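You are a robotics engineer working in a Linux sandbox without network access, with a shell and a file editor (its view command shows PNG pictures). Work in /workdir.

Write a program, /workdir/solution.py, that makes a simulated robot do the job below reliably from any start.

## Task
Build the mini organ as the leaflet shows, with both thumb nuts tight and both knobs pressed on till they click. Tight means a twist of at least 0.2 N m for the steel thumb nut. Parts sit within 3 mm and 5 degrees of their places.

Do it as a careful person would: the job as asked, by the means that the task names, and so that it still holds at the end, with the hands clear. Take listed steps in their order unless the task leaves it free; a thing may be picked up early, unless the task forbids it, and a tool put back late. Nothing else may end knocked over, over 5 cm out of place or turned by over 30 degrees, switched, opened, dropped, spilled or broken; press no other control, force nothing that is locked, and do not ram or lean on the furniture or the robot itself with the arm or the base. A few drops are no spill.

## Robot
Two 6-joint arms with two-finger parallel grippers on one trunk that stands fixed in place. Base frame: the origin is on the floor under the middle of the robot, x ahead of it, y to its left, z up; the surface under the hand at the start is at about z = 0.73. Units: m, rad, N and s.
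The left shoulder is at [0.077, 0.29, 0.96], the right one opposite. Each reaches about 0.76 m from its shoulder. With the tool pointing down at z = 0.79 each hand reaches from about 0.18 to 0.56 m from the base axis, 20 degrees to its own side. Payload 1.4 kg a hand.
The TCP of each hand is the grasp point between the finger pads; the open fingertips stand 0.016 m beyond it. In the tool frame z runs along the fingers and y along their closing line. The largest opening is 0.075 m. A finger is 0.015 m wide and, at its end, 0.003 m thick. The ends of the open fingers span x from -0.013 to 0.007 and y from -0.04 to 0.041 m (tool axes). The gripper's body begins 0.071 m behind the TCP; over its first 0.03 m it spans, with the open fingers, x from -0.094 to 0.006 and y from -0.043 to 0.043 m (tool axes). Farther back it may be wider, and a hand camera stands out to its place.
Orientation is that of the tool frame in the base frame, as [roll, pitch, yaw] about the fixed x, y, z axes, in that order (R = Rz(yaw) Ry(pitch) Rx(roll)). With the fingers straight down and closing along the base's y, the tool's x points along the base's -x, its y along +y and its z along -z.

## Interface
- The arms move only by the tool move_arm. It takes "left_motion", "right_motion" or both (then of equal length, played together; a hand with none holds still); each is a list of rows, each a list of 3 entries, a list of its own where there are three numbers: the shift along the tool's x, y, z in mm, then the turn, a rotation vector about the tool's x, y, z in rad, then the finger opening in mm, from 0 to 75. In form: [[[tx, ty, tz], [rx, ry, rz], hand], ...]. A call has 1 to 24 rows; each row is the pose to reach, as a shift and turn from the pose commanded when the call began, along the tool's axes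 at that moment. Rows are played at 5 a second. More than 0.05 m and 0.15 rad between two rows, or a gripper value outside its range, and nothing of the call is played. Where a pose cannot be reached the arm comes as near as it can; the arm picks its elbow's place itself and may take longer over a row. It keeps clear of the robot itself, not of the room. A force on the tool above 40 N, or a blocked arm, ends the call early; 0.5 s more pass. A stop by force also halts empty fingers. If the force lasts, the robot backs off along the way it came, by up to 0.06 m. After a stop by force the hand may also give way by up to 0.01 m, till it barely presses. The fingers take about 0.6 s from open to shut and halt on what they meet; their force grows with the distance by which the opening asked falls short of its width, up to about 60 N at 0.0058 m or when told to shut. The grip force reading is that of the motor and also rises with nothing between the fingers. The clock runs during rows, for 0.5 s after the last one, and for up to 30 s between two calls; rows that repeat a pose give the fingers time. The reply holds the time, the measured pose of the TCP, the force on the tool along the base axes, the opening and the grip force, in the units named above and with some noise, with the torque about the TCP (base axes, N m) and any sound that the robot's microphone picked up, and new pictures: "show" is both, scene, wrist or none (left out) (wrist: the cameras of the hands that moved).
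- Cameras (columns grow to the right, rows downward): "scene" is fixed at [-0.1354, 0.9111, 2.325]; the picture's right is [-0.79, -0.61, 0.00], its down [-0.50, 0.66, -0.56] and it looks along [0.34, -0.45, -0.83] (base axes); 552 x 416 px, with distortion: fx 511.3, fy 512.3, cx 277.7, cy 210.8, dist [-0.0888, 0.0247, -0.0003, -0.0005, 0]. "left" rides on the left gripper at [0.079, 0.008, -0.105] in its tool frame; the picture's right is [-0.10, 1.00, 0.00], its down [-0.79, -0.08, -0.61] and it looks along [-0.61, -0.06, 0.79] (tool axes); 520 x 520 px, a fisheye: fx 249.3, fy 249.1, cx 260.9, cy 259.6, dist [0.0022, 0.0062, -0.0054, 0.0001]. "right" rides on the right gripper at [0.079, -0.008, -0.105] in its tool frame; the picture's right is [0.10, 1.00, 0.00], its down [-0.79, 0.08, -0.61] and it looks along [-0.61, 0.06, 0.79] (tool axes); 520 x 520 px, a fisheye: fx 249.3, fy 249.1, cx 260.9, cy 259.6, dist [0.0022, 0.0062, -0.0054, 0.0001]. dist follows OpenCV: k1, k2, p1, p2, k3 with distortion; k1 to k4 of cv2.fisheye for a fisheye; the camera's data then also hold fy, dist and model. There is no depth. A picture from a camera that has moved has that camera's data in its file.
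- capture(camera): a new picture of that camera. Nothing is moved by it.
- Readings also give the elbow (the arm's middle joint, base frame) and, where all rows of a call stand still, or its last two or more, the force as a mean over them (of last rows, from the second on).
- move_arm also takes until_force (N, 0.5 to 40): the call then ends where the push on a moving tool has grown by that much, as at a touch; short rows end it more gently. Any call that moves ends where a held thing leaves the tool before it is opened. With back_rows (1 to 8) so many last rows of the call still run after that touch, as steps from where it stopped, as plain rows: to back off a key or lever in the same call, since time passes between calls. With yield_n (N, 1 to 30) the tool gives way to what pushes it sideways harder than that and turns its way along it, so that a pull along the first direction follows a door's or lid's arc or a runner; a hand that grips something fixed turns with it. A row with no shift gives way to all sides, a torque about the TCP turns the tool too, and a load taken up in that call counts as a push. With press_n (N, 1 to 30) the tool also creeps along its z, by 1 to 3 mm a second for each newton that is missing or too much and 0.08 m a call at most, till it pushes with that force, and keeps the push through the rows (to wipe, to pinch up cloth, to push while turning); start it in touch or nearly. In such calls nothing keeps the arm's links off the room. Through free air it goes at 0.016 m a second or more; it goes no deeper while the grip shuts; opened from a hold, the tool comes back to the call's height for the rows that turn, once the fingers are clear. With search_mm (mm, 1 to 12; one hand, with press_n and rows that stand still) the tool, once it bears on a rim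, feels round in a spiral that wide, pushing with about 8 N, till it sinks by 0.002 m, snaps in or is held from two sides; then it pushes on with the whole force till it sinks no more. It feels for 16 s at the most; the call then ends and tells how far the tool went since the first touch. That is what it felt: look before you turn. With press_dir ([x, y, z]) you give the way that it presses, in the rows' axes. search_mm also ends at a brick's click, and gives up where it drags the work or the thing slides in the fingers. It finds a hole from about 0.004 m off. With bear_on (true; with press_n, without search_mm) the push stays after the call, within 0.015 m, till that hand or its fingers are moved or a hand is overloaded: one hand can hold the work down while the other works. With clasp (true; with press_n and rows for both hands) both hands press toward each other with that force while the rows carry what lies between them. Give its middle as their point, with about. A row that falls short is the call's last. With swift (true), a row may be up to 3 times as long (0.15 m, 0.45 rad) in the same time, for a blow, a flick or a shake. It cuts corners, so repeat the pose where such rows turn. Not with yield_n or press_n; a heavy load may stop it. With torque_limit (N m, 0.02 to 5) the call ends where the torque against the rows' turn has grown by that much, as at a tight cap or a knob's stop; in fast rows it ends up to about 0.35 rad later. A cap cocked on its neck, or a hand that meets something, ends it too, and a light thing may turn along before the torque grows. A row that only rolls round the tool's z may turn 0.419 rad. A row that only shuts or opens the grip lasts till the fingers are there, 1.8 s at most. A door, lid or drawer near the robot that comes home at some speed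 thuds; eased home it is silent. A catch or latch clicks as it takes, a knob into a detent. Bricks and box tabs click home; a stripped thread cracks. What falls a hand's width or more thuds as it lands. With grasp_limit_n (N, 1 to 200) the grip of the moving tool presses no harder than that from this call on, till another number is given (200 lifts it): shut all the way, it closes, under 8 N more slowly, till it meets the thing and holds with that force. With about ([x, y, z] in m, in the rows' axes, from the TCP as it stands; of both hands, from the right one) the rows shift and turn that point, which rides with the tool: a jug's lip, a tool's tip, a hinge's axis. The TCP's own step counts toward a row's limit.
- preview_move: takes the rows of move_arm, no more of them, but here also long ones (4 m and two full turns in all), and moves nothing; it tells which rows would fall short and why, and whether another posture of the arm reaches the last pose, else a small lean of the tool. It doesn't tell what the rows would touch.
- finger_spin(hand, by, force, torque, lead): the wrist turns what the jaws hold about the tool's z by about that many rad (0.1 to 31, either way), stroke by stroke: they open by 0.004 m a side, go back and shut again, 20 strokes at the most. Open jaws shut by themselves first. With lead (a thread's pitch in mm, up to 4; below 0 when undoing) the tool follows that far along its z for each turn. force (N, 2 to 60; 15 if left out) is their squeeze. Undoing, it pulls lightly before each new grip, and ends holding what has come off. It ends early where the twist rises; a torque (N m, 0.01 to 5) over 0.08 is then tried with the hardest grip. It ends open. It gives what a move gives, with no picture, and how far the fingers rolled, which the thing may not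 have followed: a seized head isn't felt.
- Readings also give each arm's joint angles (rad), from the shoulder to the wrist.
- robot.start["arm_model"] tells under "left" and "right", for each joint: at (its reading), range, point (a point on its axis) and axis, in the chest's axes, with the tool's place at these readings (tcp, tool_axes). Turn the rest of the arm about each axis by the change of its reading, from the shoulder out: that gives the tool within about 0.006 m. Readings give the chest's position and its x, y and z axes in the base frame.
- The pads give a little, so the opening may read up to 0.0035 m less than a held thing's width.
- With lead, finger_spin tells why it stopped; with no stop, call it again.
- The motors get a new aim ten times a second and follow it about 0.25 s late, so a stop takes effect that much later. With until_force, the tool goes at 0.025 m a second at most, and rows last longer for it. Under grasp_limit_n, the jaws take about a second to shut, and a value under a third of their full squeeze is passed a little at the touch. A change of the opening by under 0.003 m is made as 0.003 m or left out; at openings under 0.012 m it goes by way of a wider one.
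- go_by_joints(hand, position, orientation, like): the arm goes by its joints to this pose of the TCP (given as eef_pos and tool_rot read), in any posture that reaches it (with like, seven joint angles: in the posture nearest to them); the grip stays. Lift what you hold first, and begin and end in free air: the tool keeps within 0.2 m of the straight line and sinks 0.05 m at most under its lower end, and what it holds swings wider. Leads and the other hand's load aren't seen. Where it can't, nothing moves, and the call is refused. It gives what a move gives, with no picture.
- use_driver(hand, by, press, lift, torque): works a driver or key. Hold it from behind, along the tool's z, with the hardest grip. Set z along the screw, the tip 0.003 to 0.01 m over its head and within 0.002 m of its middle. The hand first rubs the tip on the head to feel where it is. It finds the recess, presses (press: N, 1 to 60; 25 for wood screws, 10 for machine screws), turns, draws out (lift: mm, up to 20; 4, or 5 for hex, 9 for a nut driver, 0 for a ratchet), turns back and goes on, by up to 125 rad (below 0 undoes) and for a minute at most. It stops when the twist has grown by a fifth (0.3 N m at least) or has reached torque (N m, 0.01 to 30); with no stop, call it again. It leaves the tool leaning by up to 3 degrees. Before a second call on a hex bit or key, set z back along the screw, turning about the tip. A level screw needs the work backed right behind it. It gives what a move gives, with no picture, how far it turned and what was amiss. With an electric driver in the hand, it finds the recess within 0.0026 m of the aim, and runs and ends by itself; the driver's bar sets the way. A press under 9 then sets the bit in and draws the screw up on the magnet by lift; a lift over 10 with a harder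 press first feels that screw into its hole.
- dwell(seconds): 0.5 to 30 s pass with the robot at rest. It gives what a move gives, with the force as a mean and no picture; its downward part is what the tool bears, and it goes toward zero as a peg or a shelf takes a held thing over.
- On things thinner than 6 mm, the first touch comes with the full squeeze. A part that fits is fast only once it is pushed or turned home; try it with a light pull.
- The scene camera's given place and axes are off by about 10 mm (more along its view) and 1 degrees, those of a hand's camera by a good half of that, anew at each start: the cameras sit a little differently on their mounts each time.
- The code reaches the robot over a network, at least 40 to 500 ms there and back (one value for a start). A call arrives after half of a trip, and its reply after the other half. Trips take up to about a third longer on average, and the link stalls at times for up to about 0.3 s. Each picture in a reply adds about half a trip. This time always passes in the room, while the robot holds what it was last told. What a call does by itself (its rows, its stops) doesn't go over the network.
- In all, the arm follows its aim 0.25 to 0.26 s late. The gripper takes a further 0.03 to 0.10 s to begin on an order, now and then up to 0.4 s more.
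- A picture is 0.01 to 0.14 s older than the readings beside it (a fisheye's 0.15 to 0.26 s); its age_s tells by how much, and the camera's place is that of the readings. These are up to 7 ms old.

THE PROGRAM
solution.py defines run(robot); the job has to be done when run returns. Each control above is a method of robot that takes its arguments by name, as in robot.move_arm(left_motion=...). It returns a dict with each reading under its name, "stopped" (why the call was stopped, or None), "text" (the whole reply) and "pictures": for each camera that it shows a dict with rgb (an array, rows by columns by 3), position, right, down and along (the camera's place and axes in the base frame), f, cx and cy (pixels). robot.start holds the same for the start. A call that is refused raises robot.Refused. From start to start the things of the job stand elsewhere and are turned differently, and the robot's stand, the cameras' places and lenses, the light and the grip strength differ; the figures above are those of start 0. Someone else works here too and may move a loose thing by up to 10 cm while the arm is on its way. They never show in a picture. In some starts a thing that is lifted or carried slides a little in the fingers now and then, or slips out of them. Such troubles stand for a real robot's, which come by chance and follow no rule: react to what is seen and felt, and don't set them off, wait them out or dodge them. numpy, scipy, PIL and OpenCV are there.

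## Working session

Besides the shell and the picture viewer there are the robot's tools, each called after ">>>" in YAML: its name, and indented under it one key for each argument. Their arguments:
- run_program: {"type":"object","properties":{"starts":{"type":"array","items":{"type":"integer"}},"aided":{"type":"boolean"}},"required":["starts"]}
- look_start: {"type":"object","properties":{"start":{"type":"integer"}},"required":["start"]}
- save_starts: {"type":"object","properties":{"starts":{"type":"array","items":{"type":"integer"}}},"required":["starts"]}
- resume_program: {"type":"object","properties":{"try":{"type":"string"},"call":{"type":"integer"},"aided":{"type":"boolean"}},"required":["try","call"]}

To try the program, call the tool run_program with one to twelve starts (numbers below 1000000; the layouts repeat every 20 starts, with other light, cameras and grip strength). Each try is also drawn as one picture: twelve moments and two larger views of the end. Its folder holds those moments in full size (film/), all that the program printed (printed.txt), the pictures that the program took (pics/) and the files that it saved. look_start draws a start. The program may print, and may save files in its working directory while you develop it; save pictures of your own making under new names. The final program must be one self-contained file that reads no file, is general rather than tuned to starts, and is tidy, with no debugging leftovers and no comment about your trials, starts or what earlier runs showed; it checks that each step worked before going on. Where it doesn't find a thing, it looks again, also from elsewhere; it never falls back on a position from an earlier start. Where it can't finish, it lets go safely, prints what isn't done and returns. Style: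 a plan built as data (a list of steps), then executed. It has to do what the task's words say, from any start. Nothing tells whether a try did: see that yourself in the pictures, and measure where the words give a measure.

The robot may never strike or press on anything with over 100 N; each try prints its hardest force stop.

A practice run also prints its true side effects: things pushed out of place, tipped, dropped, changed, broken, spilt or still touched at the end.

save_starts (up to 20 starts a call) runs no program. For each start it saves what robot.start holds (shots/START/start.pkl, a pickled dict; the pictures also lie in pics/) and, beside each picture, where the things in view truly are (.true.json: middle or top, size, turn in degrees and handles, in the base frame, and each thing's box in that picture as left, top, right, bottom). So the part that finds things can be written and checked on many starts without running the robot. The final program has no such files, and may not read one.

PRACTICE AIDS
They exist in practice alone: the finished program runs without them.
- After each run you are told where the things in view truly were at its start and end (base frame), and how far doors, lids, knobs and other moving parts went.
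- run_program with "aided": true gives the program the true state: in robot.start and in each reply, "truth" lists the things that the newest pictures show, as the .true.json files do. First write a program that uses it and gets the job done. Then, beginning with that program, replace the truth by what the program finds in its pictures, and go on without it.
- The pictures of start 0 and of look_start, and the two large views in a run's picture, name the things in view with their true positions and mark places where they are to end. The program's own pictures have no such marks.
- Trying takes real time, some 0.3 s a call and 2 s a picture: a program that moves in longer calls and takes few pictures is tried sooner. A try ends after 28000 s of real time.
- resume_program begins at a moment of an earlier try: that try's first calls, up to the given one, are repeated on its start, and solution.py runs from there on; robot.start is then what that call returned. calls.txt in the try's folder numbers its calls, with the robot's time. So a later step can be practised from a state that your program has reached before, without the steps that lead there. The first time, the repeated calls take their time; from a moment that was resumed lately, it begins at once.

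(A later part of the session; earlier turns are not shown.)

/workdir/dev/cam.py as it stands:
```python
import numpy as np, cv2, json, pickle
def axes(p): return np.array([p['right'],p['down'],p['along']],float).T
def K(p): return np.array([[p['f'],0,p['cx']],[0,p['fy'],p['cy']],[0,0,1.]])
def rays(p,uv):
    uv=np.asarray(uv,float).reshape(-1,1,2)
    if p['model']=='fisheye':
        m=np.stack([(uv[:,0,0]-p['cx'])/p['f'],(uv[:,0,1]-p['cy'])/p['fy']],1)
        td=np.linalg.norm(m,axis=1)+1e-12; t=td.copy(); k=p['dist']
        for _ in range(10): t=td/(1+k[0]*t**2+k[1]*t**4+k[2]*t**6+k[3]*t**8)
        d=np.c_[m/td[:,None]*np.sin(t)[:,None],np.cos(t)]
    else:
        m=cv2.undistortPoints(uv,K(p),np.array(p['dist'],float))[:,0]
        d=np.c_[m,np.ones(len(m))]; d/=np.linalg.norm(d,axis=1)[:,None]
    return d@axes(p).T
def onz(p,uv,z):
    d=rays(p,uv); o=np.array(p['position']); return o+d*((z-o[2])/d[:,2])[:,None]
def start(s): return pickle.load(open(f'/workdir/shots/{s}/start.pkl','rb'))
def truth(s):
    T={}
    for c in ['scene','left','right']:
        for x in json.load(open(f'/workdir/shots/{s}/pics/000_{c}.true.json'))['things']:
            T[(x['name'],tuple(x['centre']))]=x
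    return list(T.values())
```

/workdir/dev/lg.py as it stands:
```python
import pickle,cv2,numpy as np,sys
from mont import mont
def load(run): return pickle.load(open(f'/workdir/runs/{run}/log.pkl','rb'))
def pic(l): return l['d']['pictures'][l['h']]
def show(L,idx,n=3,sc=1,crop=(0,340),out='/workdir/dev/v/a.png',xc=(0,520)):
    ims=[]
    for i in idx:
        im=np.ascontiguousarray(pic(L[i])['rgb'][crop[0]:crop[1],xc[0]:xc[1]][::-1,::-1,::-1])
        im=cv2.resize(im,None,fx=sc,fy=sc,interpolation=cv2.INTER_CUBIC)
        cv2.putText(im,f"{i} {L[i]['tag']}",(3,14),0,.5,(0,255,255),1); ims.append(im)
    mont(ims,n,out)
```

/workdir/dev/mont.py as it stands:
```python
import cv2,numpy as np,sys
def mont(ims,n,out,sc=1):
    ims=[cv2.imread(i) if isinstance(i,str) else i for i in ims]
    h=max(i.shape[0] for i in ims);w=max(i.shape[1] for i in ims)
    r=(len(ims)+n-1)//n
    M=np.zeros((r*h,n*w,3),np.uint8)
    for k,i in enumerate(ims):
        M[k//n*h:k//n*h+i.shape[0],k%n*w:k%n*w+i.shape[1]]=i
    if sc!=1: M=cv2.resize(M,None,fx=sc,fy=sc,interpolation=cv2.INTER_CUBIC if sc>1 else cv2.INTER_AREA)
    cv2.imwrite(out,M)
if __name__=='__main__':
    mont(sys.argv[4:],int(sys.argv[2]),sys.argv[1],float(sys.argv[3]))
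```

```bash
cd /workdir; cat src/70_grasps*
```

```text
# ---------------------------------------------------------------- choosing grasps and places

# A grasp has the tool's pose in the thing's frame, the width that it spans, its cost, how the thing
# has to lean when it is put down, and the kind that it is after that.
Grasp = namedtuple('Grasp', 'tool width cost rest outcome')
Move = namedtuple('Move', 'cost thing arm grasp taken place seat')
HOVER = 70.


def holds(kind):
    """Where an upright thing may be taken: the fingertips' place, the width there, the tool's yaw, and a cost."""
    if kind in WHITE_KEYS:
        left, right = TAIL_CUTS[kind]
        middle, width = (right - left) / 2, 22.3 - left - right
        return ([((x, middle, z), width, 0, cost) for x, z, cost in ((-12, 4, 0), (-2, 4, 0.1), (-8, 9.5, 0.15), (22, 5, 0.4), (52, 4, 0.9))]
                + [((-48, 0, 5), 22.3, 0, 0.9)])
    return {
        'black key': [((x, 0, z), 10.3, 0, cost) for x, z, cost in ((0, 17.5, 0), (-25, 17.5, 0.5), (33, 6, 0.9))],
        'strip': [((0, y, 0.8), 13.8, 90, abs(y) / 80) for y in (0, 25, -25, 50, -50)],
        'board': [((0, 0, 7), 23.8, 0, 0), ((0, 0, 6), 13.6, 90, 0.1)],
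        'cover': [((0, y, z), 58.5, 90, abs(y) / 70 + z / 30) for y in (0, 23.5, -23.5, 50, -50, 80, -80) for z in (2.5, 5.2)],
        'nut': [((0, 0, 4.5), 24, yaw, 0) for yaw in range(0, 180, 30)],
        'knob': [((0, 0, 4.5), 21.5, yaw, 0) for yaw in range(0, 180, 30)],
        'case': [((-89, y, 14), 6, 90, 0) for y in (0, 20, -20, 40, -40, 60, -60)]
        + [((x, y, 22), 23.2, 0, 0.3) for x in (-78, -45, -10) for y in (106.1, -106.1)],
    }[kind]


def upright_grasps(kind):
    for (tips, width, yaw, cost), flip, pitch in itertools.product(holds(kind), (0, 180), (-20, -10, 0, 5, 10, 20, 30, 38, 45)):
        tool = shift(*tips) @ shift(z=5 * abs(np.sin(pitch * DEG))) @ pointing((yaw + flip) * DEG, pitch * DEG) @ shift(z=-FINGER_TIP)
        if all(gripper_shape(round(width + 2)).distance(apply(inverse(tool @ shift(x)), SHAPES[kind].points)).min() > 0 for x in (-2, 2)):
            yield Grasp(tool, width, cost + (abs(pitch) / 12 if kind in ROUND else abs(pitch - 4) / 70), np.eye(4), kind)


# How a toppled part is taken, in its upright frame: the point between the pads, how far the tips go beyond it,
# the way that they close, the width, and the leans from which the part falls upright by itself.
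TOPPLED_HOLDS = {
    **dict.fromkeys(WHITE_KEYS, [((x, 0, 8), 3, (0, 0, 1), 16, (32,)) for x in (-42, -5)]),
    'black key': [((-13, 0, 21.4), 0.5, (0.987, 0, 0.16), 67, (3, 10))],
    'nut': [((0, 0, 8.5), 5, (1, 0, 0), 24, (15, 30))],
    'knob': [((0, 0, 8), 5, (1, 0, 0), 21.5, (15, 30))],
}


def toppled_grasps(kind):
    """The grasps that set a toppled part upright, and those that only move it to where that is easier."""
    part, frame = TOPPLED[kind]
    for (point, depth, closing, width, leans), flip, pitch in itertools.product(TOPPLED_HOLDS[part], (1, -1), (-37, -28, -15, 0, 15, 30, 44)):
        across = flip * frame[:3, :3] @ closing
        tool = shift(*apply(frame, point)) @ pointing(np.arctan2(-across[0], across[1]), pitch * DEG) @ shift(z=depth - FINGER_TIP)
        yield Grasp(tool, width, 5 + abs(pitch) / 50, np.eye(4), kind)
        for angle in leans:
            rest = turn(*unit(np.cross(UP, frame[:3, 2])) * angle * DEG) @ inverse(frame)
            rest = shift(z=-apply(rest, SHAPES[kind].corners)[:, 2].min()) @ rest
            if apply(rest @ tool, gripper_shape(round(width)).corners)[:, 2].min() > 1:
                yield Grasp(tool, width, (pitch / 50) ** 2 + (np.pi - lean(rest @ tool)) ** 2 + angle / 60, rest, part)


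@lru_cache(maxsize=None)
def grasps(kind):
    return list(toppled_grasps(kind) if kind in TOPPLED else upright_grasps(kind))


def askew(grasp, yaw, roll):
    """The tool's pose for taking a thing at a slant, which the closing fingers then straighten."""
    tips = shift(*apply(grasp.tool, (0, 0, FINGER_TIP)))
    return tips @ turn(z=yaw * DEG) @ turn(*np.cross(grasp.tool[:3, 1], UP) * roll * DEG) @ inverse(tips) @ grasp.tool


class Planner:
    """Finds the arm and the grasp that take a thing to its seat, or to a spot from which that can be done."""

    SLANTS = [(yaw, roll) for yaw in (0, 18, -18, 36, -36, 54, -54) for roll in (0, 15, -15)]
    DETOUR = 2.

    def __init__(self, scene, arms):
        self.scene, self.arms = scene, arms

    def room(self, tool, gap, bodies):
        """How far the gripper stays from some bodies, each a kind and a pose; up to 12 mm."""
        gripper, least = gripper_shape(round(gap)), 12.
        for kind, frame in bodies:
            shape, between = OBSTACLES[kind], inverse(frame) @ tool
            if length(between[:3, 3] - shape.middle) < shape.radius + 170:
                points = apply(between, gripper.points)
                points = points[shape.bounds.distance(points) < 12]
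                if len(points):
                    least = min(least, shape.distance(points).min(), gripper.distance(apply(inverse(between), shape.points)).min())
        corners = apply(tool, gripper.corners)
        return least if (corners[:, 2] > self.scene.mat.floor(corners)).all() else -1.

    def others(self, thing):
        return [(other.kind, other.pose) for other in self.scene.things if other is not thing]

    def opening(self, thing, frame, tool, width):
        """The opening that leaves the fingers most room around a thing at a pose, and that room."""
        bodies, best = self.others(thing) + [(thing.kind, frame)], (width + 6, -9.)
        for gap in sorted({min(WIDE_OPEN, width + extra) for extra in (26, 18, 12, 7)}, reverse=True):
            if best[1] < (gap - width) / 2:
                best = max(best, (gap, self.room(frame @ tool, gap, bodies)), key=lambda option: option[1])
        return best

    def drop(self, thing, seat, grasp, heights):
        """The first of some heights over its seat at which the fingers have room to let the thing go; else endless."""
        return next((height for height in heights
                     if self.room(self.scene.case.pose @ shift(z=height) @ seat @ grasp.tool, grasp.width + 4, self.others(thing)) > 0), np.inf)

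    @staticmethod
    def strain(arm, tools):
        high = tools.copy()
        high[..., 2, 3] = TRAVEL_HEIGHT
        return np.maximum(arm.strain(tools), 0.3 * arm.strain(high)).reshape(tools.shape[:-2])

    def pickups(self, thing, slants, choice=None):
        """All ways to take the thing up, as moves that lead nowhere yet."""
        options = [(grasp, askew(grasp, *slant), length(slant) / 12) for grasp in choice or grasps(thing.kind) for slant in slants]
        tools = thing.pose @ np.array([option[1] for option in options])
        strains = np.array([self.strain(arm, tools) for arm in self.arms]) + [option[2] for option in options]
        for failed in thing.failed_grasps:
            strains += 1 + 3 / (1 + (((tools - thing.pose @ failed) * (2, 2, 2, 1 / 15)) ** 2).sum((1, 2)))
        strains[:, tools[:, 2, 2] > -0.55] = np.inf
        moves = []
        for number in np.argsort(strains.min(0) + [option[0].cost for option in options])[:70]:
            grasp, taken, _ = options[number]
            room = self.opening(thing, thing.pose, taken, grasp.width)[1] if np.isfinite(strains[:, number]).any() else 0
            if room > 1:
                moves += [Move(strain + grasp.cost + max(0, 4 / room - 0.8), thing, arm, grasp, taken, None, None)
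                          for arm, strain in zip(self.arms, strains[:, number]) if np.isfinite(strain)]
        return moves

    def seatings(self, thing, seat):
        """All ways to set the thing on its seat, as moves that start nowhere yet."""
        part, moves = thing.part, []
        turns = 12 if part in ROUND else 2 if part in ('strip', 'board') else 1
        seats = np.array([seat @ turn(z=2 * np.pi * number / turns) for number in range(turns)])
        tools = (self.scene.case.pose @ seats)[:, None] @ np.array([grasp.tool for grasp in grasps(part)])
        drops = (0, 3, 6.8) if part in WHITE_KEYS else (0, 2)
        for arm in self.arms:
            for grasp, strains in zip(grasps(part), self.strain(arm, tools).T):
                for number in np.argsort(strains)[:min(4, np.isfinite(strains).sum())]:
                    cost = 1.5 * strains[number] + 2 * grasp.cost + self.drop(thing, seats[number], grasp, drops) / 10
                    if np.isfinite(cost):
                        moves.append(Move(cost, thing, arm, grasp, None, None, seats[number]))
                        break
        return moves

    def spots(self, thing, outcome, reserved):
        """The free places on the mat for what a thing will be, and a cost for how tight each is."""
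        mat, shape = self.scene.mat, SHAPES[outcome]
        free = ((mat.inside(mat.cells) > -4) & (mat.cells[..., 0] > CHEST_FRONT + 25)).astype(np.uint8)
        for corners in [apply(frame, SHAPES[kind].corners) for kind, frame in self.others(thing)] + reserved:
            cv2.fillConvexPoly(free, cv2.convexHull(np.round((corners - mat.cells[0, 0])[:, :2] / mat.CELL).astype(np.int32)), 0)
        clear = cv2.distanceTransform(free, cv2.DIST_L2, 3) * mat.CELL
        outline = np.array(list(itertools.product(*(np.linspace(low, high, int(2 + (high - low) / 18))
                                                    for low, high in zip(shape.low[:2], shape.high[:2])), [0])))
        stride = 6 if thing.part in ROUND else 3
        cells = np.argwhere(clear[::stride, ::stride] > 14) * stride
        frames, costs = [], []
        for yaw in np.arange(0, 360, 30 if thing.part in ROUND else 15) * DEG + heading(mat.frame):
            steps = np.round(apply(turn(z=yaw), outline)[:, :2] / mat.CELL).astype(int) @ (1, clear.shape[1])
            gaps = clear.take(steps[:, None] + cells @ (clear.shape[1], 1), mode='clip').min(0)
            kept = (gaps > 13) & ((gaps < 26) | (cells % 6 == 0).all(1))
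            frames += [flat(*mat.cells[row, column], yaw) for row, column in cells[kept]]
            costs += list(((36 if outcome == thing.kind else 70) - gaps[kept]).clip(0) / 12)
        return np.reshape(frames, (-1, 4, 4)), np.array(costs)

    def cheapest_at(self, moves, frames):
        """For each frame, the least cost of one of the moves with the thing put there, and that move's number."""
        tools = [move.grasp.rest @ move.grasp.tool for move in moves]
        rows = 2 if moves[0].grasp.outcome in ROUND else slice(3)
        unlike = {(moves[n].arm, *tools[n][rows, :3].round(2).flat, round(tools[n][1, 3] / 120)): n
                  for n in np.argsort([-move.cost for move in moves])}
        best = list(unlike.values())
        costs = np.array([moves[n].cost + self.strain(moves[n].arm, frames @ tools[n]) for n in best])
        return costs.min(0), np.array(best)[costs.argmin(0)]

    def reach_cost(self, frames):
        """How hard it is to work straight down on the studs and shafts, with the case at each of the frames."""
        total = 0
        for x, y, toll in ((STUD_X, STUD_Y, 1), (SHAFT_X, SHAFT_Y, 0.12)):
            for side in (1, -1):
                total += np.min([arm.strain(frames @ shift(x, side * y, 85) @ pointing(-0.3 * arm.side, pitch * DEG)) + pitch * toll
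                                 for arm in self.arms for pitch in (0, 5, 10, 20)], axis=0).clip(0, 20)
        return total

    @staticmethod
    def swept(thing, frame):
        """The corners of the area that a thing crosses as it slides to a frame, with a margin."""
        corners = thing.shape.bounds.corners + 15 * np.sign(thing.shape.bounds.corners)
        return np.vstack([apply(thing.pose, corners), apply(frame, corners)])

    def in_the_way(self, thing, frame):
        hull = ConvexHull(self.swept(thing, frame)[:, :2]).equations
        return [other for other in self.scene.things if other is not thing and not other.parent
                and (apply(other.pose, other.shape.points)[:, :2] @ hull[:, :2].T + hull[:, 2]).max(1).min() < 0]

    def handy_place(self):
        """Where the case is best worked on, weighing the reach against the trouble of getting it there."""
        case = self.scene.case
        steps = np.array(list(itertools.product(range(-140, 1, 10), range(-130, 131, 10))))
        frames = np.array([shift(*step) @ case.pose for step in steps])
        costs = self.reach_cost(frames) + np.linalg.norm(steps, axis=1) / 100 + steps.any(1)
        costs[[self.scene.mat.inside(apply(frame, case.shape.bounds.corners)).min() < -7 or frame[0, 3] < 335 for frame in frames]] += 99
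        return min((cost + sum(0.7 + (other.kind in WHITE_KEYS) for other in self.in_the_way(case, frame)), n, frame)
                   for n, (cost, frame) in enumerate(zip(costs, frames)) if cost < costs.min() + 4)[2]

    def plan_pull(self, frame):
        """The best move that draws the case to a frame, held where the pull does not turn it; or None."""
        case = self.scene.case
        way = unit((inverse(case.pose) @ frame)[:3, 3])
        ahead = [grasp._replace(cost=grasp.cost + abs(np.cross(way, tips)[2]) / 20)
                 for grasp in grasps('case') for tips in [apply(grasp.tool, (0, 0, FINGER_TIP))] if way @ tips > 70]
        moves = [move._replace(cost=move.cost + self.strain(move.arm, frame @ move.grasp.tool), place=frame)
                 for move in self.pickups(case, self.SLANTS[:1], ahead)]
        return min((move for move in moves if np.isfinite(move.cost)), key=lambda move: move.cost, default=None)

    def plan_rake(self, thing):
        """The best move that draws a far thing nearer with both fingertips behind it, or None."""
        middle, moves = apply(thing.pose, thing.shape.middle), []
        across = wrapped(2 * heading(thing.pose) + np.pi * (thing.part in KEYS)) / 2
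        behind = flat(*middle[:2], self.scene.mat.floor(middle) + 6, across)
        behind = behind @ shift(apply(inverse(behind) @ thing.pose, thing.shape.corners)[:, 0].max() + 20)
        for step in itertools.product(range(-200, -20, 25), (0, 25, -25, 50, -50)):
            place = shift(*step) @ thing.pose
            others = self.in_the_way(thing, place)
            if self.scene.case not in others and self.scene.mat.inside(apply(place, thing.shape.corners)).min() > 0:
                for arm, pitch in itertools.product(self.arms, (10, 20, 30, 38)):
                    tool = behind @ pointing(0, pitch * DEG) @ shift(z=-FINGER_TIP)
                    cost = arm.strain([tool, shift(*step) @ tool]).sum() + len(others) + abs(step[1] / step[0]) * 4 + pitch / 50
                    cost += abs(length((place[:3, 3] - arm.chain.points[0])[:2]) - 400) / 15
                    if np.isfinite(cost) and self.room(tool, WIDE_OPEN, self.others(None)) > 1:
                        moves.append(Move(cost, thing, arm, None, inverse(thing.pose) @ tool, place, None))
        return min(moves, key=lambda move: move.cost, default=None)

    def plan_put(self, pickups, seatings, reserved):
        """The best of the pickups with a free spot to end at, from which the thing can be taken on; or None."""
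        thing, outcome = pickups[0].thing, pickups[0].grasp.outcome
        frames, costs = self.spots(thing, outcome, list(reserved))
        if not len(frames):
            return None
        first, numbers = self.cheapest_at(pickups, frames)
        if not seatings or outcome in TOPPLED:
            seatings = [Move(grasp.cost, thing, arm, grasp._replace(rest=np.eye(4)), None, None, None)
                        for arm in self.arms for grasp in grasps(outcome) if grasp.outcome == thing.part]
        relays = [Move(grasp.cost + 2 * self.DETOUR, thing, arm, grasp._replace(rest=np.eye(4)), None, None, None)
                  for arm in {move.arm for move in seatings} - {move.arm for move in pickups} for grasp in grasps(outcome)]
        costs += first + self.cheapest_at(seatings + relays, frames)[0].clip(0, 14) + self.DETOUR
        costs += sum(np.linalg.norm((frames - end.pose)[:, :2, 3], axis=1) for end in (thing, self.scene.case)) / 1500
        for number in np.argsort(costs)[:min(300, np.isfinite(costs).sum())]:
            move = pickups[numbers[number]]._replace(cost=costs[number], place=frames[number])
            if self.room(shift(z=3) @ move.place @ move.grasp.rest @ move.grasp.tool, move.grasp.width + 7, self.others(thing)) > 3:
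                return move
        return None

    def plan(self, thing, seat, reserved=(), beat=np.inf):
        """The best next move for a thing, or None. Without a seat it is only put out of the reserved areas."""
        pickups = self.pickups(thing, self.SLANTS[:1])
        if min((move.cost for move in pickups), default=9) > 2.5:
            pickups += self.pickups(thing, self.SLANTS[1:])
        seatings = [] if seat is None else self.seatings(thing, seat)
        moves = [pickup._replace(cost=pickup.cost + seating.cost, seat=seating.seat) for pickup in pickups for seating in seatings
                 if pickup.arm is seating.arm and pickup.grasp is seating.grasp]
        for outcome in sorted({thing.part, thing.kind} if seatings or seat is None else ()):
            some = [move for move in pickups if move.grasp.outcome == outcome]
            least = min((move.cost for move in some), default=np.inf) + min((move.cost for move in seatings), default=0)
            if least + self.DETOUR < min([move.cost for move in moves] + [beat]):
                moves += filter(None, [self.plan_put(some, seatings, reserved)])
        return min((move for move in moves if move.cost < beat), key=lambda move: move.cost, default=None)

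    def plan_strokes(self, tool_at):
        """The arm that can best turn a nut, and the yaws at which its clockwise strokes begin and end."""
        yaws, options = np.arange(2 * np.pi, -2 * np.pi, -0.1), []
        for arm in self.arms:
            strains = self.strain(arm, np.array([tool_at(yaw) for yaw in yaws]))
            for count in range(14, 38):
                worst = np.lib.stride_tricks.sliding_window_view(strains, count).max(1)
                options.append((worst.min() + 100 / count, arm, yaws[worst.argmin()], yaws[worst.argmin() + count - 1]))
        cost, *best = min(options, key=lambda option: option[0])
        return best if np.isfinite(cost) else None
```

```bash
cd /workdir; cat src/88_building* src/90_plan*; cat dev/x4.py; cat dev/build.sh; cat dev/core.py
```

```text
# ---------------------------------------------------------------- building

class Builder(Handler):
    """Fits the parts into the case."""

    # How far over its seat a part first meets the pins that guide it, and where these enter it.
    ENTRIES = {'board': (7, [(0, 66, 0), (0, -66, 0)]), 'strip': (3.5, [(0, 85, 0), (0, -85, 0)]),
               **dict.fromkeys(WHITE_KEYS, (21, [(58.1, 0, 0), (-51.9, 0, 0)])), 'black key': (21, [(34.7, 0, 0), (-46, 0, 0)]),
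               'cover': (23, [(0, STUD_Y, 0), (0, -STUD_Y, 0)]), 'nut': (8, [(0, 0, 0)]), 'knob': (9.5, [(0, 0, 0)])}
    # Where a part is aimed, from its seat, each time that it has not gone on.
    AIMS = [(0, 0), (0, 0), (1.1, 0), (-1.1, 0), (0, 1.1), (0, -1.1)]
    SEATED = spread((0.5, 0.5, 1.5), 0.7)
    # The height at which a nut meets its thread, the opening that clears it, and the twist aimed at (N m).
    THREAD, AROUND_NUT, TIGHT = 5., 38., 0.38

    def clear_way(self, thing, place):
        """Puts aside all that lies between a thing and a place, the largest first, and tells whether that worked."""
        for _ in range(14):
            self.search_after_loss()
            others = sorted(self.planner.in_the_way(thing, place), key=lambda other: -other.shape.radius)
            move = next(filter(None, (self.choose([other], None, [self.planner.swept(thing, place)]) for other in others)), None)
            if not move:
                return not others
            if self.pick(move):
                self.put(move)
        return False

    def bring_near(self):
        """Draws the case to where both hands can work on it from above, if there is room for that."""
        place = self.planner.handy_place()
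        note('handy', place[:2, 3], 'from', self.scene.case.pose[:2, 3])
        for _ in range(3):
            if length((place - self.scene.case.pose)[:2, 3]) > 9 and self.clear_way(self.scene.case, place):
                move = self.planner.plan_pull(place)
                if move and self.pick(move):
                    self.pull(move)

    def choose(self, things, seat, reserved=()):
        move = None
        for thing in things:
            move = self.planner.plan(thing, seat, reserved, move.cost if move else np.inf) or move
        note('PLAN', move and (move.thing.kind, move.thing.pose[:2, 3].round().tolist(), move.arm.name, 'cost %.1f' % move.cost, apply(move.grasp.tool, (0, 0, 16)).round().tolist(), 'pitch %.0f' % (np.arcsin(-move.grasp.tool[2, 0]) / DEG), move.place is not None and move.place[:2, 3].round().tolist()))
        return move

    def fetch(self, part, seat):
        """Takes up a part so that it can be seated, and tells how. One out of reach is looked at, then raked nearer."""
        looked = False
        for _ in range(10):
            things = self.find(part)
            move = self.choose(things, seat)
            if not move and not looked:
                self.look_closely(things[0])
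                looked = True
            elif not move:
                move = self.planner.plan_rake(things[0])
                note('RAKE', move and move.place[:2, 3])
                if not move or not self.clear_way(move.thing, move.place):
                    self.search(self.scene.mat.tour(), lambda: self.scene.loose(part) != things)
                    raise Stuck(f'the {part} cannot be reached')
                self.rake(move)
            elif self.pick(move):
                if move.place is None:
                    return move
                self.put(move)
        raise Stuck(f'the {part} could not be taken up')

    def over_seat(self, move, height, aim=(0, 0)):
        return self.scene.case.pose @ shift(*aim, height) @ move.seat

    def misfit(self, move):
        """Where the thing's holes are, from their places on the seat, along the axes of the case."""
        return apply(inverse(self.scene.case.pose) @ move.thing.pose - move.seat, self.ENTRIES[move.thing.kind][1])

    def bring_over(self, part, seat):
        """Fetches a part and holds it well over its seat."""
        move = self.fetch(part, seat)
        look = self.carry(move, move.arm.travel, self.over_seat(move, self.ENTRIES[part][0] + 28))
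        if move.thing not in look.found or length(self.misfit(move)[0, :2]) > 20:
            look = self.carry(move, move.arm.travel, self.over_seat(move, self.ENTRIES[part][0] + 28, (-20, 0)))
        if (abs(self.slide(move)) > spread((12, 5, 7), 10)).any():
            raise Stuck(f'the {part} has slid in the fingers')
        return move

    def set_on(self, move, goes_on):
        """Lines the held thing up just over its pins, and tries one aim after the other till it goes on."""
        kind = move.thing.kind
        for aim in self.AIMS:
            for height in (4, 3, 2.5, 2):
                self.carry(move, move.arm.go, self.over_seat(move, self.ENTRIES[kind][0] + height, aim))
                if abs(self.misfit(move)[:, :2] - aim).max() < (0.8 if kind in ROUND else 1.1):
                    break
            if goes_on(move, aim):
                return
            note('NOT ON', kind, self.misfit(move).ravel())
            move.arm.go(shift(z=self.ENTRIES[kind][0] + 7 - self.misfit(move)[:, 2].mean()) @ move.arm.pose, touching=True)
        raise Stuck(f'the {kind} does not go on')

    def lower(self, move, aim):
        """Lowers the held thing onto its pins, as far as the fingers have room, and tells whether it went down."""
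        entry = self.ENTRIES[move.thing.kind][0]
        held = move.grasp._replace(tool=inverse(move.thing.local))
        drop = min(self.planner.drop(move.thing, move.seat, held, np.arange(0, entry / 2, 1.5)), entry / 2)
        for height in [entry - 7] * (entry > 15) + [drop - 1]:
            self.carry(move, move.arm.go, self.over_seat(move, height, aim), touching=True)
            if self.misfit(move)[:, 2].max() > max(height, 0) + (5 if move.thing.kind == 'knob' or height > 5 else 3.2):
                return False
        return True

    def let_go(self, move):
        move.thing.pass_to(self.scene.case, move.seat, self.SEATED)
        move.arm.set_fingers(move.grasp.width + 4)

    def off_seat(self, move):
        """Raises the hand, and tells how far from its seat the thing is seen; endless if it is plainly not there."""
        move.arm.rise(show='wrist')
        look = self.look(move.arm, move.thing)
        match = look.matches.get(move.thing)
        note('SEATED', move.thing.kind, move.thing in look.found, offset(move.seat, move.thing.local) / spread(1, 1))
        return np.inf if match and match.shown > 0.5 and match.paint < 0.2 and match.edges < 0.45 else abs(self.misfit(move)).max()

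    def press(self, move, force):
        """Presses on top of a thing that has been let go, with the fingers shut."""
        arm, tool = move.arm, self.over_seat(move, 0) @ move.grasp.tool
        tips = apply(move.grasp.tool, (0, 0, FINGER_TIP))
        depth = 60 * (1 - move.thing.shape.entries(tips + 60 * UP, tips[None]).min().clip(0, 1))
        arm.set_fingers(0)
        arm.go(shift(z=depth + 16) @ tool)
        for push in (0, force, 0):
            arm.go(shift(z=depth) @ tool, push=-push * UP, touching=True)
        move.thing.pass_to(self.scene.case, move.seat, self.SEATED)

    def confirm(self, move):
        """Checks that a thing is on its seat. If it is not, it counts as loose again."""
        distance, thing = self.off_seat(move), move.thing
        if distance > 5:
            thing.pass_to(None, thing.pose, spread(2, 2))
            if np.isinf(distance):
                self.scene.forget(thing)
            raise Stuck(f'the {thing.kind} is not on its seat')

    def insert(self, part, seat):
        move = self.bring_over(part, seat)
        self.set_on(move, self.lower)
        self.let_go(move)
        if self.off_seat(move) > (4 if part == 'strip' else 2.5):
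            self.press(move, 4)
            self.confirm(move)
        move.thing.pass_to(self.scene.case, shift(z=(move.seat - move.thing.local)[2, 3]) @ move.thing.local, spread(0.4, 0.3))

    def press_on(self, seat):
        """Presses a knob onto its shaft till it clicks."""
        move = self.bring_over('knob', seat)
        arm = move.arm
        arm.sounds = ''
        self.set_on(move, self.lower)
        tool = shift(z=-1) @ arm.pose
        for force in (18, 27):
            if 'snap' not in arm.sounds:
                arm.go(tool, push=-force * UP)
                note('pushed', arm.reply[arm.name + '_contact_force'], arm.sounds)
        arm.go(tool, touching=True)
        self.let_go(move)
        for force in (22, 29):
            self.confirm(move)
            if 'snap' in arm.sounds:
                return
            self.press(move, force)
        self.confirm(move)
        if 'snap' not in arm.sounds:
            move.thing.pass_to(None, move.thing.pose, spread(1, 1))
            raise Stuck('the knob does not click')

    def set_nut_on(self, seat):
        """Sets a nut on the start of its thread. It first touches the cover, to learn at what height it hangs."""
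        move = self.bring_over('nut', seat)
        arm, beside = move.arm, (0, -24 * np.sign(seat[1, 3]))

        def touch(height, aim):
            arm.go(self.over_seat(move, height, aim) @ inverse(move.thing.local), touching=True)
            self.carry(move, arm.go, self.over_seat(move, height, aim), push=-2.5 * UP)
            note('touch', (inverse(self.scene.case.pose) @ arm.pose)[2, 3], arm.reply[arm.name + '_contact_force'])
            return (inverse(self.scene.case.pose) @ arm.pose)[2, 3]

        self.carry(move, arm.go, self.over_seat(move, 11, beside))
        level = touch(0, beside)
        link = carrier(inverse(move.thing.pose)) @ (move.thing.sway() - self.scene.case.sway())
        self.belief.observe(link[2:3], -self.misfit(move)[:, 2], np.array([0.3]))
        arm.go(shift(z=13) @ arm.pose)
        self.set_on(move, lambda _, aim: touch(self.THREAD, aim) - level < self.THREAD + 1.4)
        move.thing.pass_to(self.scene.case, shift(z=self.THREAD) @ seat, spread((0.3, 0.3, 1), 0.5))
        arm.go(arm.pose, touching=True)
        arm.set_fingers(self.AROUND_NUT)
        return move.thing

    def screw_on(self, seat):
        """Puts a nut on its stud, unless one is there, and turns it down stroke by stroke till it is tight."""
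        there = [thing for thing in self.scene.things if thing.parent is self.scene.case and thing.kind == 'nut'
                 and length((thing.local - seat)[:2, 3]) < 10]
        nut = there[0] if there else self.set_nut_on(seat)

        def tool_at(yaw, height=0.):
            return flat(*(self.scene.case.pose @ seat)[:3, 3], yaw) @ shift(z=height + 4 + FINGER_TIP) @ pointing(0, 0) @ shift(1.5)

        strokes = self.planner.plan_strokes(tool_at)
        if not strokes:
            raise Stuck('the nut cannot be reached for turning')
        arm, first, last = strokes
        note('STROKES', arm.name, first, last)
        if length(arm.miss(tool_at(first))) > 20 or lean(arm.pose) < 172 * DEG:
            self.give_way_to(arm)
            arm.opening = self.AROUND_NUT
            arm.travel(tool_at(first, 30), show='wrist')
            self.look(arm, nut)
            arm.go(tool_at(first, 18))
        height = self.THREAD
        for _ in range(int(60 / (first - last)) + 6):
            now = (first + last) / 2 + wrapped(heading(arm.pose) + np.pi - (first + last) / 2)
            arm.opening = self.AROUND_NUT
            arm.sweep([tool_at(yaw, 0.6 * height + 1) for yaw in steps_between(now, first, 0.3)], show='wrist')
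            height = self.nut_height(arm, nut, seat)
            arm.opening = 0
            if height > (first - last) / (2 * np.pi) + 0.65:
                arm.sweep([tool_at(yaw, 0.6 * height - 0.5) for yaw in steps_between(first, last, 0.3)], grasp_limit_n=15)
                note('stroke', 'twist %.2f gap %.1f' % (arm.twist, arm.gap), arm.miss(tool_at(last, 0.6 * height - 0.5)))
            elif self.tighten(arm, tool_at, first, last):
                arm.set_fingers(self.AROUND_NUT)
                arm.rise(show='wrist')
                self.look(arm, nut)
                return
        raise Stuck('the nut does not get tight')

    def nut_height(self, arm, nut, seat):
        """How far over its seat a nut stands on its stud."""
        for lift in (20, 40, 0):
            self.belief.loosen(nut, spread((0, 0, 1), 0))
            if nut in self.look(arm, nut).found and length((nut.local - seat)[:2, 3]) < 4:
                note('NUT', (nut.local - seat)[:3, 3], self.scene.case.pose[:2, 3], heading(self.scene.case.pose) / DEG)
                return float(np.clip((nut.local - seat)[2, 3], 0, self.THREAD + 1))
            note('NUT not seen')
            arm.go(shift(z=lift) @ arm.pose, show='wrist')
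        self.scene.forget(nut)
        raise Stuck('the nut has come off its stud')

    def tighten(self, arm, tool_at, first, last):
        """Turns slowly, with a hard grip and pressing the case down, and tells whether the twist got high enough."""
        push = -7 * UP
        arm.sweep([tool_at(first)], push=push, grasp_limit_n=55)
        free = arm.sweep([tool_at(yaw) for yaw in steps_between(first, max(first - 2.1, last + 0.6), 0.1)], push=push, torque_limit=0.2)
        note('slow', free, 'twist %.2f gap %.1f' % (arm.twist, arm.gap), arm.reply[arm.name + '_contact_force'])
        stop = heading(arm.pose) + np.pi
        for number in range(0 if free and arm.twist < 0.12 else 9):
            arm.sweep([tool_at(stop - 0.07 * (number + 1))], push=push)
            note('lean', 'twist %.2f gap %.1f' % (arm.twist, arm.gap), 'turned %.2f' % wrapped(stop - heading(arm.pose) - np.pi))
            if arm.twist > self.TIGHT or number > 1 and arm.twist < 0.1:
                break
        tight = arm.twist > self.TIGHT - 0.07 and arm.gap > 20
        arm.sweep([tool_at(heading(arm.pose) + np.pi)])
        return tight


# ---------------------------------------------------------------- the plan

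Step = namedtuple('Step', 'name action arguments')
ATTEMPTS = 4


def make_plan():
    """The steps of the leaflet, in its order."""
    notes = ['low C', 'D', 'E', 'F', 'G', 'A', 'B', 'high C']
    whites = {'C/F key': (0, 3), 'D/G/A key': (1, 4, 5), 'E/B key': (2, 6), 'high C key': (7,)}
    sides = (('left', 1), ('right', -1))
    return [
        Step('find the parts', Builder.survey, ()),
        Step('draw the case within reach', Builder.bring_near, ()),
        Step('lay the board in', Builder.insert, ('board', shift(SHAFT_X, 0, 16.2))),
        Step('lay the contact strip in', Builder.insert, ('strip', shift(-29, 0, 12))),
        Step('draw the case on, now that there is more room', Builder.bring_near, ()),
        *(Step(f'put the {notes[number]} key on its pins', Builder.insert, (part, shift(-14.1, WHITE_PLACES[number], 20)))
          for part, numbers in whites.items() for number in numbers),
        *(Step(f'put black key {number} on its pins', Builder.insert, ('black key', shift(9.3, y, 20)))
          for number, y in enumerate(BLACK_PLACES, 1)),
        Step('put the cover on', Builder.insert, ('cover', shift(STUD_X, 0, 42.8))),
        *(Step(f'screw the {name} thumb nut tight', Builder.screw_on, (shift(STUD_X, side * STUD_Y, 54.8),)) for name, side in sides),
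        *(Step(f'press the {name} knob on', Builder.press_on, (shift(SHAFT_X, side * SHAFT_Y, 56.6),)) for name, side in sides),
    ]


def attempt(robot, builder, step):
    """Tries a step a few times, each time with free hands, and tells whether it got done."""
    for _ in range(ATTEMPTS):
        try:
            builder.free_hands()
            step.action(builder, *step.arguments)
            return True
        except (Stuck, robot.Refused) as trouble:
            note('STUCK', trouble)
            print(f'Trouble with "{step.name}": {trouble}')
    return False


def run(robot):
    builder, plan = Builder(robot), make_plan()
    while plan and attempt(robot, builder, plan[0]):
        plan.pop(0)
    attempt(robot, builder, Step('take the hands away', Builder.give_way_to, (None,)))
    print('Not done: ' + '; '.join(step.name for step in plan) if plan else 'The organ is built.')
T_MAX = 1700
_attempt = attempt
def attempt(robot, builder, step):
    note('STEP', step.name)
    if robot.t > T_MAX and 'hands' not in step.name: return False
    ok = _attempt(robot, builder, step); snap(builder)
    if not ok: print('FAILED', step.name); note('FAILED', step.name)
    return True
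ATTEMPTS = 3
def experiment(r): _run(r)
#!/bin/bash
# usage: build.sh [experiment file]
cd /workdir
if [ -z "$1" ]; then cat src/[0-9]*.py | grep -v '^ *note(' > solution.py; else cat src/[0-9]*.py dev/rec.py dev/$1 > solution.py; fi
python -m py_compile solution.py && rm -rf __pycache__ && wc -l solution.py
import os
os.environ.setdefault('OPENBLAS_NUM_THREADS','1')
import glob,time,sys,pickle
for _f in sorted(glob.glob('/workdir/'+os.environ.get('SRC','src')+'/[0-9]*.py')): exec(compile(open(_f).read(),_f,'exec'))
from lg import load,pic,show
from mont import mont
import cam
np.set_printoptions(precision=2,suppress=True,linewidth=200)
def draw(picture,matches,sc=2,crop=(0,360),xc=(0,520),label='',gamma=.75):
    im=cv2.resize(np.ascontiguousarray((255*(picture['rgb'][...,::-1]/255.)**gamma).astype(np.uint8)),None,fx=sc,fy=sc,interpolation=cv2.INTER_CUBIC)
    for m in matches:
        if not len(m.index): continue
        uv=m.search_lines()[0]; hits=getattr(m,'hits',np.zeros(len(uv)))
        for q,hh in zip(uv,hits):
            cv2.circle(im,tuple(np.round(((q+.5)*sc-.5)*8).astype(int)),7,(0,255,0) if hh>.5 else (255,0,255),-1,cv2.LINE_AA,3)
    im=np.ascontiguousarray(im[int(crop[0]*sc):int(crop[1]*sc),int(xc[0]*sc):int(xc[1]*sc)][::-1,::-1]); cv2.putText(im,label,(3,14),0,.5,(0,255,255),1)
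    return im
PC=dict(mat=(60,110,60),table=(120,190,220),brown=(30,60,110),orange=(0,140,255),felt=(160,60,200),red=(0,0,255),green=(0,255,0),blue=(255,120,0),white=(255,255,255),steel=(255,255,0),black=(90,0,90))
def classes(v,crop=(0,360)):
    im=sum(v.chances[k][...,None]*np.array(c) for k,c in PC.items()).clip(0,255).astype(np.uint8)
    return np.ascontiguousarray(im[crop[0]:crop[1]][::-1,::-1])
def records(run):
    f=open(glob.glob('/workdir/runs/%s/rec.pkl'%run)[0],'rb');out=[]
    while True:
        try: out.append(pickle.load(f))
        except Exception: return out
def undo(d): return dict(d,pictures={k:dict(v,rgb=cv2.imdecode(v['rgb'],1)) for k,v in d['pictures'].items()})
class Replay:
    class Refused(Exception): pass
    def __init__(s,run,n=0):
        s.calls=[r for r in records(run) if r[0]=='call'];s.start=undo(s.calls[0][4]);s.n=n
    def __getattr__(s,name):
        def call(**kw):
            s.n+=1;return undo(s.calls[s.n][4])
        return call
def note(*a): print(*a)
def topmap(sc,s=None,k=2.):
    im=np.full((int(620/k),int(1150/k),3),255,np.uint8);o=sc.case.pose[:3,3] if sc.case else np.array([400,0,0])
    P=lambda p:np.round(np.c_[(575-p[:,1]+o[1])/k,(320-p[:,0]+o[0])/k]).astype(np.int32)
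    cv2.polylines(im,[P(apply(sc.mat.frame,[(a*sc.mat.half[0],b*sc.mat.half[1],0) for a,b in((1,1),(1,-1),(-1,-1),(-1,1))]))],True,(0,120,0))
    for t in sc.things:
        for so in t.shape.solids:
            col={'white':(180,180,180),'hole':(0,0,255),None:(100,100,100),'grey':(255,255,0),'black':(0,0,0)}.get(so.paint) or PC[so.paint]
            cv2.fillConvexPoly(im,cv2.convexHull(P(apply(t.pose,so.corners))),col)
        if lean(t.pose)>.06: cv2.putText(im,'%d'%(lean(t.pose)/DEG),tuple(P(t.pose[None,:3,3])[0].tolist()),0,.4,(255,0,255))
    for c in (aligned_truth(sc,s) if s is not None else []): cv2.circle(im,tuple(P(c['f'][None,:3,3])[0].tolist()),3,(255,0,0),1)
    cv2.putText(im,str(s),(4,14),0,.5,(0,0,0));return im
def aligned_truth(sc,s):
    T=cam.truth(s%20)
    for t in T: t['f']=flat(*np.array(t['centre'])*1000,(t['yaw']+90)*DEG)
    c=[t for t in T if 'case' in t['name']][0];A=flat(*sc.case.pose[:2,3],769,heading(sc.case.pose))@inverse(c['f'])
    for t in T: t['f']=A@t['f']
    return T
```

```bash
cd /workdir/dev; cat rec.py; cat mock2.py; cat n.sh; cat picks.py; cat mk.py; cat v.py; cat ed.py; cat /tmp/picks.log
```

```text
# ================= development recorder
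import os as _os, pickle as _pk, time as _time, traceback as _tb
np.set_printoptions(precision=1, suppress=True, linewidth=200)
cv2.setNumThreads(1)
try:
    import ctypes as _ct
        for _n in ('scipy_openblas_set_num_threads64_', 'scipy_openblas_set_num_threads', 'openblas_set_num_threads'):
            if hasattr(_ct.CDLL(_l), _n): getattr(_ct.CDLL(_l), _n)(1)
except Exception: pass
class Rec:
    me = None
    def __init__(s, robot):
        s.r, s.start, s.Refused, s.n, s.t, s.picn = robot, robot.start, robot.Refused, 0, robot.start.get('t', 0), {'left': 0, 'right': 0}
        s.f = open('rec.pkl', 'wb'); s.txt = open('notes.txt', 'w'); Rec.me = s; s.put('start', {}, robot.start)
    def put(s, name, kw, d):
        d = dict(d); pics = d.get('pictures') or {}
        for k in pics: s.picn[k] = s.n
        d['pictures'] = {k: dict(v, rgb=cv2.imencode('.png', v['rgb'])[1]) for k, v in pics.items()}
        s.t = d.get('t', s.t); _pk.dump(('call', s.n, name, kw, d), s.f); s.f.flush()
        if d.get('stopped') or 'as far as' in d.get('text', ''): note('STOP', name, d.get('stopped'), d['text'][:200].replace('\n', ' | '))
        for line in d.get('text', '').split('\n'):
            if 'heard' in line: note('SOUND', line[:150])
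    def __getattr__(s, name):
        if name.startswith('__'): raise AttributeError(name)
        def call(**kw):
            d = getattr(s.r, name)(**kw); s.n += 1; s.put(name, kw, d); return d
        return call
def note(*a):
    if Rec.me: print('%3d %5.0f' % (Rec.me.n, Rec.me.t), *a, file=Rec.me.txt, flush=True)
    else: print(*a)
class _P(_pk.Pickler):
    def persistent_id(s, o):
        if o is Rec.me and o is not None: return ('robot',)
        if isinstance(o, type) and globals().get(o.__name__) is o: return ('cls', o.__name__)
def unsnap(path, robot):
    class U(_pk.Unpickler):
        def persistent_load(s, p): return robot if p[0] == 'robot' else globals()[p[1]]
    return U(open(path, 'rb')).load()
def snap(w, extra=None):
    with open('snap_%04d.pkl' % Rec.me.n, 'wb') as f: _P(f).dump((w, extra))
_look = Watcher.look
def _look2(self, arm, *a, **k):
    t0 = _time.process_time(); before = list(self.scene.things); look = _look(self, arm, *a, **k)
    ms = [dict(kind=t.kind, parent=getattr(t.parent, 'kind', t.parent and 'hand'), ok=look.believable(t.kind, m), pose=m.pose, step=m.step, uv=m.search_lines()[0] if len(m.index) else [], hits=getattr(m, 'hits', []),
               sc=[m.edges, m.paint, m.clear, m.holes, m.shown, m.surprise]) for t, m in look.matches.items()]
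    if before != self.scene.things: note('things +', [t.kind for t in self.scene.things if t not in before], '-', [t.kind for t in before if t not in self.scene.things])
    if Rec.me: _pk.dump(('look', Rec.me.picn[arm.name], arm.name, ms, dict(camera=arm.camera, tool=arm.pose, gap=arm.gap, errors=arm.errors.copy(), things=[(t.kind, t.pose, getattr(t.parent, 'kind', t.parent and 'hand')) for t in self.scene.things], cpu=_time.process_time() - t0)), Rec.me.f)
    return look
Watcher.look = _look2
START = int((_os.getcwd().split('start') + ['0'])[1].split('_')[0] or 0)
_run = run
def run(robot):
    r = Rec(robot)
    try: experiment(r)
    except Exception: note(_tb.format_exc()); print(_tb.format_exc()[-400:])
    note('end cpu', _time.process_time()); r.f.close(); print('calls', r.n, 't', r.t, 'cpu %.0f' % _time.process_time())
"""whole plan without pictures: mock2.py run.start ..."""
from mock import *
import core, time, io, contextlib, traceback
for arg in sys.argv[1:]:
    r,w=world('w/%s.pkl'%arg if os.path.exists('w/%s.pkl'%arg) else sorted(glob.glob('/workdir/runs/%s/snap*'%arg.replace('.','_start')))[0]);w.scene.surveyed=True;w.scene.last_loss=None
    t0=time.process_time();log=io.StringIO();times=[]
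    with contextlib.redirect_stdout(log):
        plan=make_plan()[1:]
        try:
            while plan and attempt(r,w,plan[0]): plan.pop(0);times.append(int(r.t))
        except Exception: print(traceback.format_exc());sys.stderr.write(traceback.format_exc())
    open('/tmp/mock_%s.txt'%arg,'w').write(log.getvalue())
    print(arg,'left',len(plan),plan and plan[0].name,'calls',r.n,'t %.0f'%r.t,'cpu %.0f'%(time.process_time()-t0),'picks',log.getvalue().count('shut'),[l for l in log.getvalue().split('\n') if l.startswith('Trouble')][:2],flush=True)
#!/bin/bash
# usage: n.sh run from to
awk -v a=${2:-0} -v b=${3:-99999} '($1+0>=a && $1+0<=b) || $1+0==0' /workdir/runs/$1/notes.txt | sed 's/  */ /g; s/\[ /[/g; s/ \]/]/g; s/| .*_eef_pos.*//; s/-0\. /0 /g; s/\. / /g; s/True/T/g; s/False/F/g; s/\(\.[0-9]\)[0-9]\{4,\}/\1/g' | cut -c1-${W:-190}
"""SRC=src_NNN picks.py run.start ... : replay whole runs, saving the state after each pick that leads to a seat"""
from core import *
import core,io,contextlib,traceback
cv2.setNumThreads(1)
class End(BaseException): pass
def job(name):
    R=Replay(name.replace('.','_start'));w=Builder(R);out=[]
    def dump(*x):
        for a in w.arms: a.robot=None
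        b=pickle.dumps(x)
        for a in w.arms: a.robot=R
        return b
    pick,let_go=w.pick,w.let_go
    def pick2(move):
        n0=R.n;before=dump(w,move);ok=pick(move)
        if ok and move.place is None: out.append(dict(kind=move.thing.kind,n0=n0,before=before,n=R.n,state=dump(w,move),end=None))
        return ok
    def let_go2(move): out[-1]['end']=R.n;let_go(move)
    def set_on2(move,g,f=w.set_on):
        try: f(move,g);out[-1]['end']=R.n
        finally: out[-1]['last']=R.n
    w.__class__=Builder;Builder.pick=lambda s,m:pick2(m);Builder.set_on=lambda s,m,g:set_on2(m,g)
    core.ATTEMPTS=3
    with contextlib.redirect_stdout(io.StringIO()):
        try:
            for step in make_plan(): attempt(R,w,step)
        except Exception: err=traceback.format_exc()[-200:]
        else: err=''
    pickle.dump(out,open('picks/%s.pkl'%name,'wb'));print(name,len(out),R.n,len(R.calls),err,flush=True)
if __name__=='__main__':
    import multiprocessing as mp
    mp.Pool(2,maxtasksperchild=1).map(job,sys.argv[1:],1)
"""mk.py run:upto ... : replay the survey, save w/<run>.pkl"""
from core import *
cv2.setNumThreads(1)
def job(a):
    name,upto=a.split(':');R=Replay(name.replace('.','_start'));w=Builder(R);sc=w.scene
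    for c in R.calls[1:int(upto)+1]:
        d=undo(c[4]);a=w.arms['right_motion' in c[3]];a.take_reply(d);a.command=a.reading
        if not d['pictures'] or not a.reply['pictures']: continue
        sc.surveyed=c[1]>15;w.look(a,search=bool(sc.case))
    for a in w.arms: a.robot=None;a.reply=dict(d,pictures={})
    pickle.dump(w,open('w/%s.pkl'%name,'wb'))
    return name+' '+''.join(str(sum(t.part==k for t in sc.things)) for k in PARTS)+str([(t.kind,t.pose[:2,3].round().tolist(),t.sure) for t in sc.things if t.kind in TOPPLED or not t.sure])
if __name__=='__main__':
    import multiprocessing as mp
    print('\n'.join(mp.Pool(2).map(job,sys.argv[1:],1)))
"""v.py [-s scale] [-c y0,y1,x0,x1] [-n cols] [-r] run:n,n,n ...  pictures with their matches"""
import sys,pickle,glob,cv2,numpy as np
from mont import mont
a=sys.argv[1:];sc=1;crop=(20,400,60,460);cols=4;raw=False;gamma=.75
def records(run):
    f=open(glob.glob('/workdir/runs/%s/rec.pkl'%run)[0],'rb');out=[]
    while True:
        try: out.append(pickle.load(f))
        except Exception: return out
while a[0][0]=='-':
    o=a.pop(0)
    if o=='-s': sc=float(a.pop(0))
    if o=='-c': crop=tuple(map(int,a.pop(0).split(',')))
    if o=='-n': cols=int(a.pop(0))
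    if o=='-g': gamma=float(a.pop(0))
    if o=='-r': raw=True
ims=[]
for x in a:
    run,ns=x.split(':');R=records(run.replace('.','_start'))
    for n in map(int,ns.split(',')):
        c=[r for r in R if r[0]=='call' and r[1]>=n and r[4]['pictures']][0];n=c[1]
        for k,p in c[4]['pictures'].items():
            rgb=cv2.imdecode(p['rgb'],1);im=cv2.resize((255*(rgb[...,::-1]/255.)**gamma).astype(np.uint8),None,fx=sc,fy=sc,interpolation=cv2.INTER_CUBIC)
            for r in R:
                if r[0]=='look' and r[1]==n and not raw:
                    print(run,n,[(m['kind'][:4],m['parent'],' '.join('%.2f'%v for v in m['sc'])) for m in r[3] if m['parent'] or m['kind']=='case' or not m['ok']])
                    for m in r[3]:
                        for q,h in zip(m['uv'],m['hits']): cv2.circle(im,tuple(np.round(((q+.5)*sc-.5)*8).astype(int)),5,((0,255,0) if m['ok'] else (0,255,255)) if h>.5 else (255,0,255),-1,cv2.LINE_AA,3)
            if k!='scene': im=np.ascontiguousarray(im[int(crop[0]*sc):int(crop[1]*sc),int(crop[2]*sc):int(crop[3]*sc)][::-1,::-1])
            cv2.putText(im,'%s:%d'%(run,n),(3,14),0,.5,(0,255,255),1);ims.append(im)
mont(ims,cols,'v/a.png')
def sub(f,a,b,n=1):
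    import glob
    f=glob.glob('/workdir/src/%s*.py'%f)[0] if '/' not in f else f
    s=open(f).read(); assert s.count(a)==n,(f,a,s.count(a)); open(f,'w').write(s.replace(a,b))
def between(f,a,b,new):
    import glob
    f=glob.glob('/workdir/src/%s*.py'%f)[0] if '/' not in f else f
    s=open(f).read(); assert s.count(a)==1,(f,a,s.count(a)); i=s.index(a); j=s.index(b,i+1) if b else len(s); open(f,'w').write(s[:i]+new+s[j:])
013.57 21 443 446 
```

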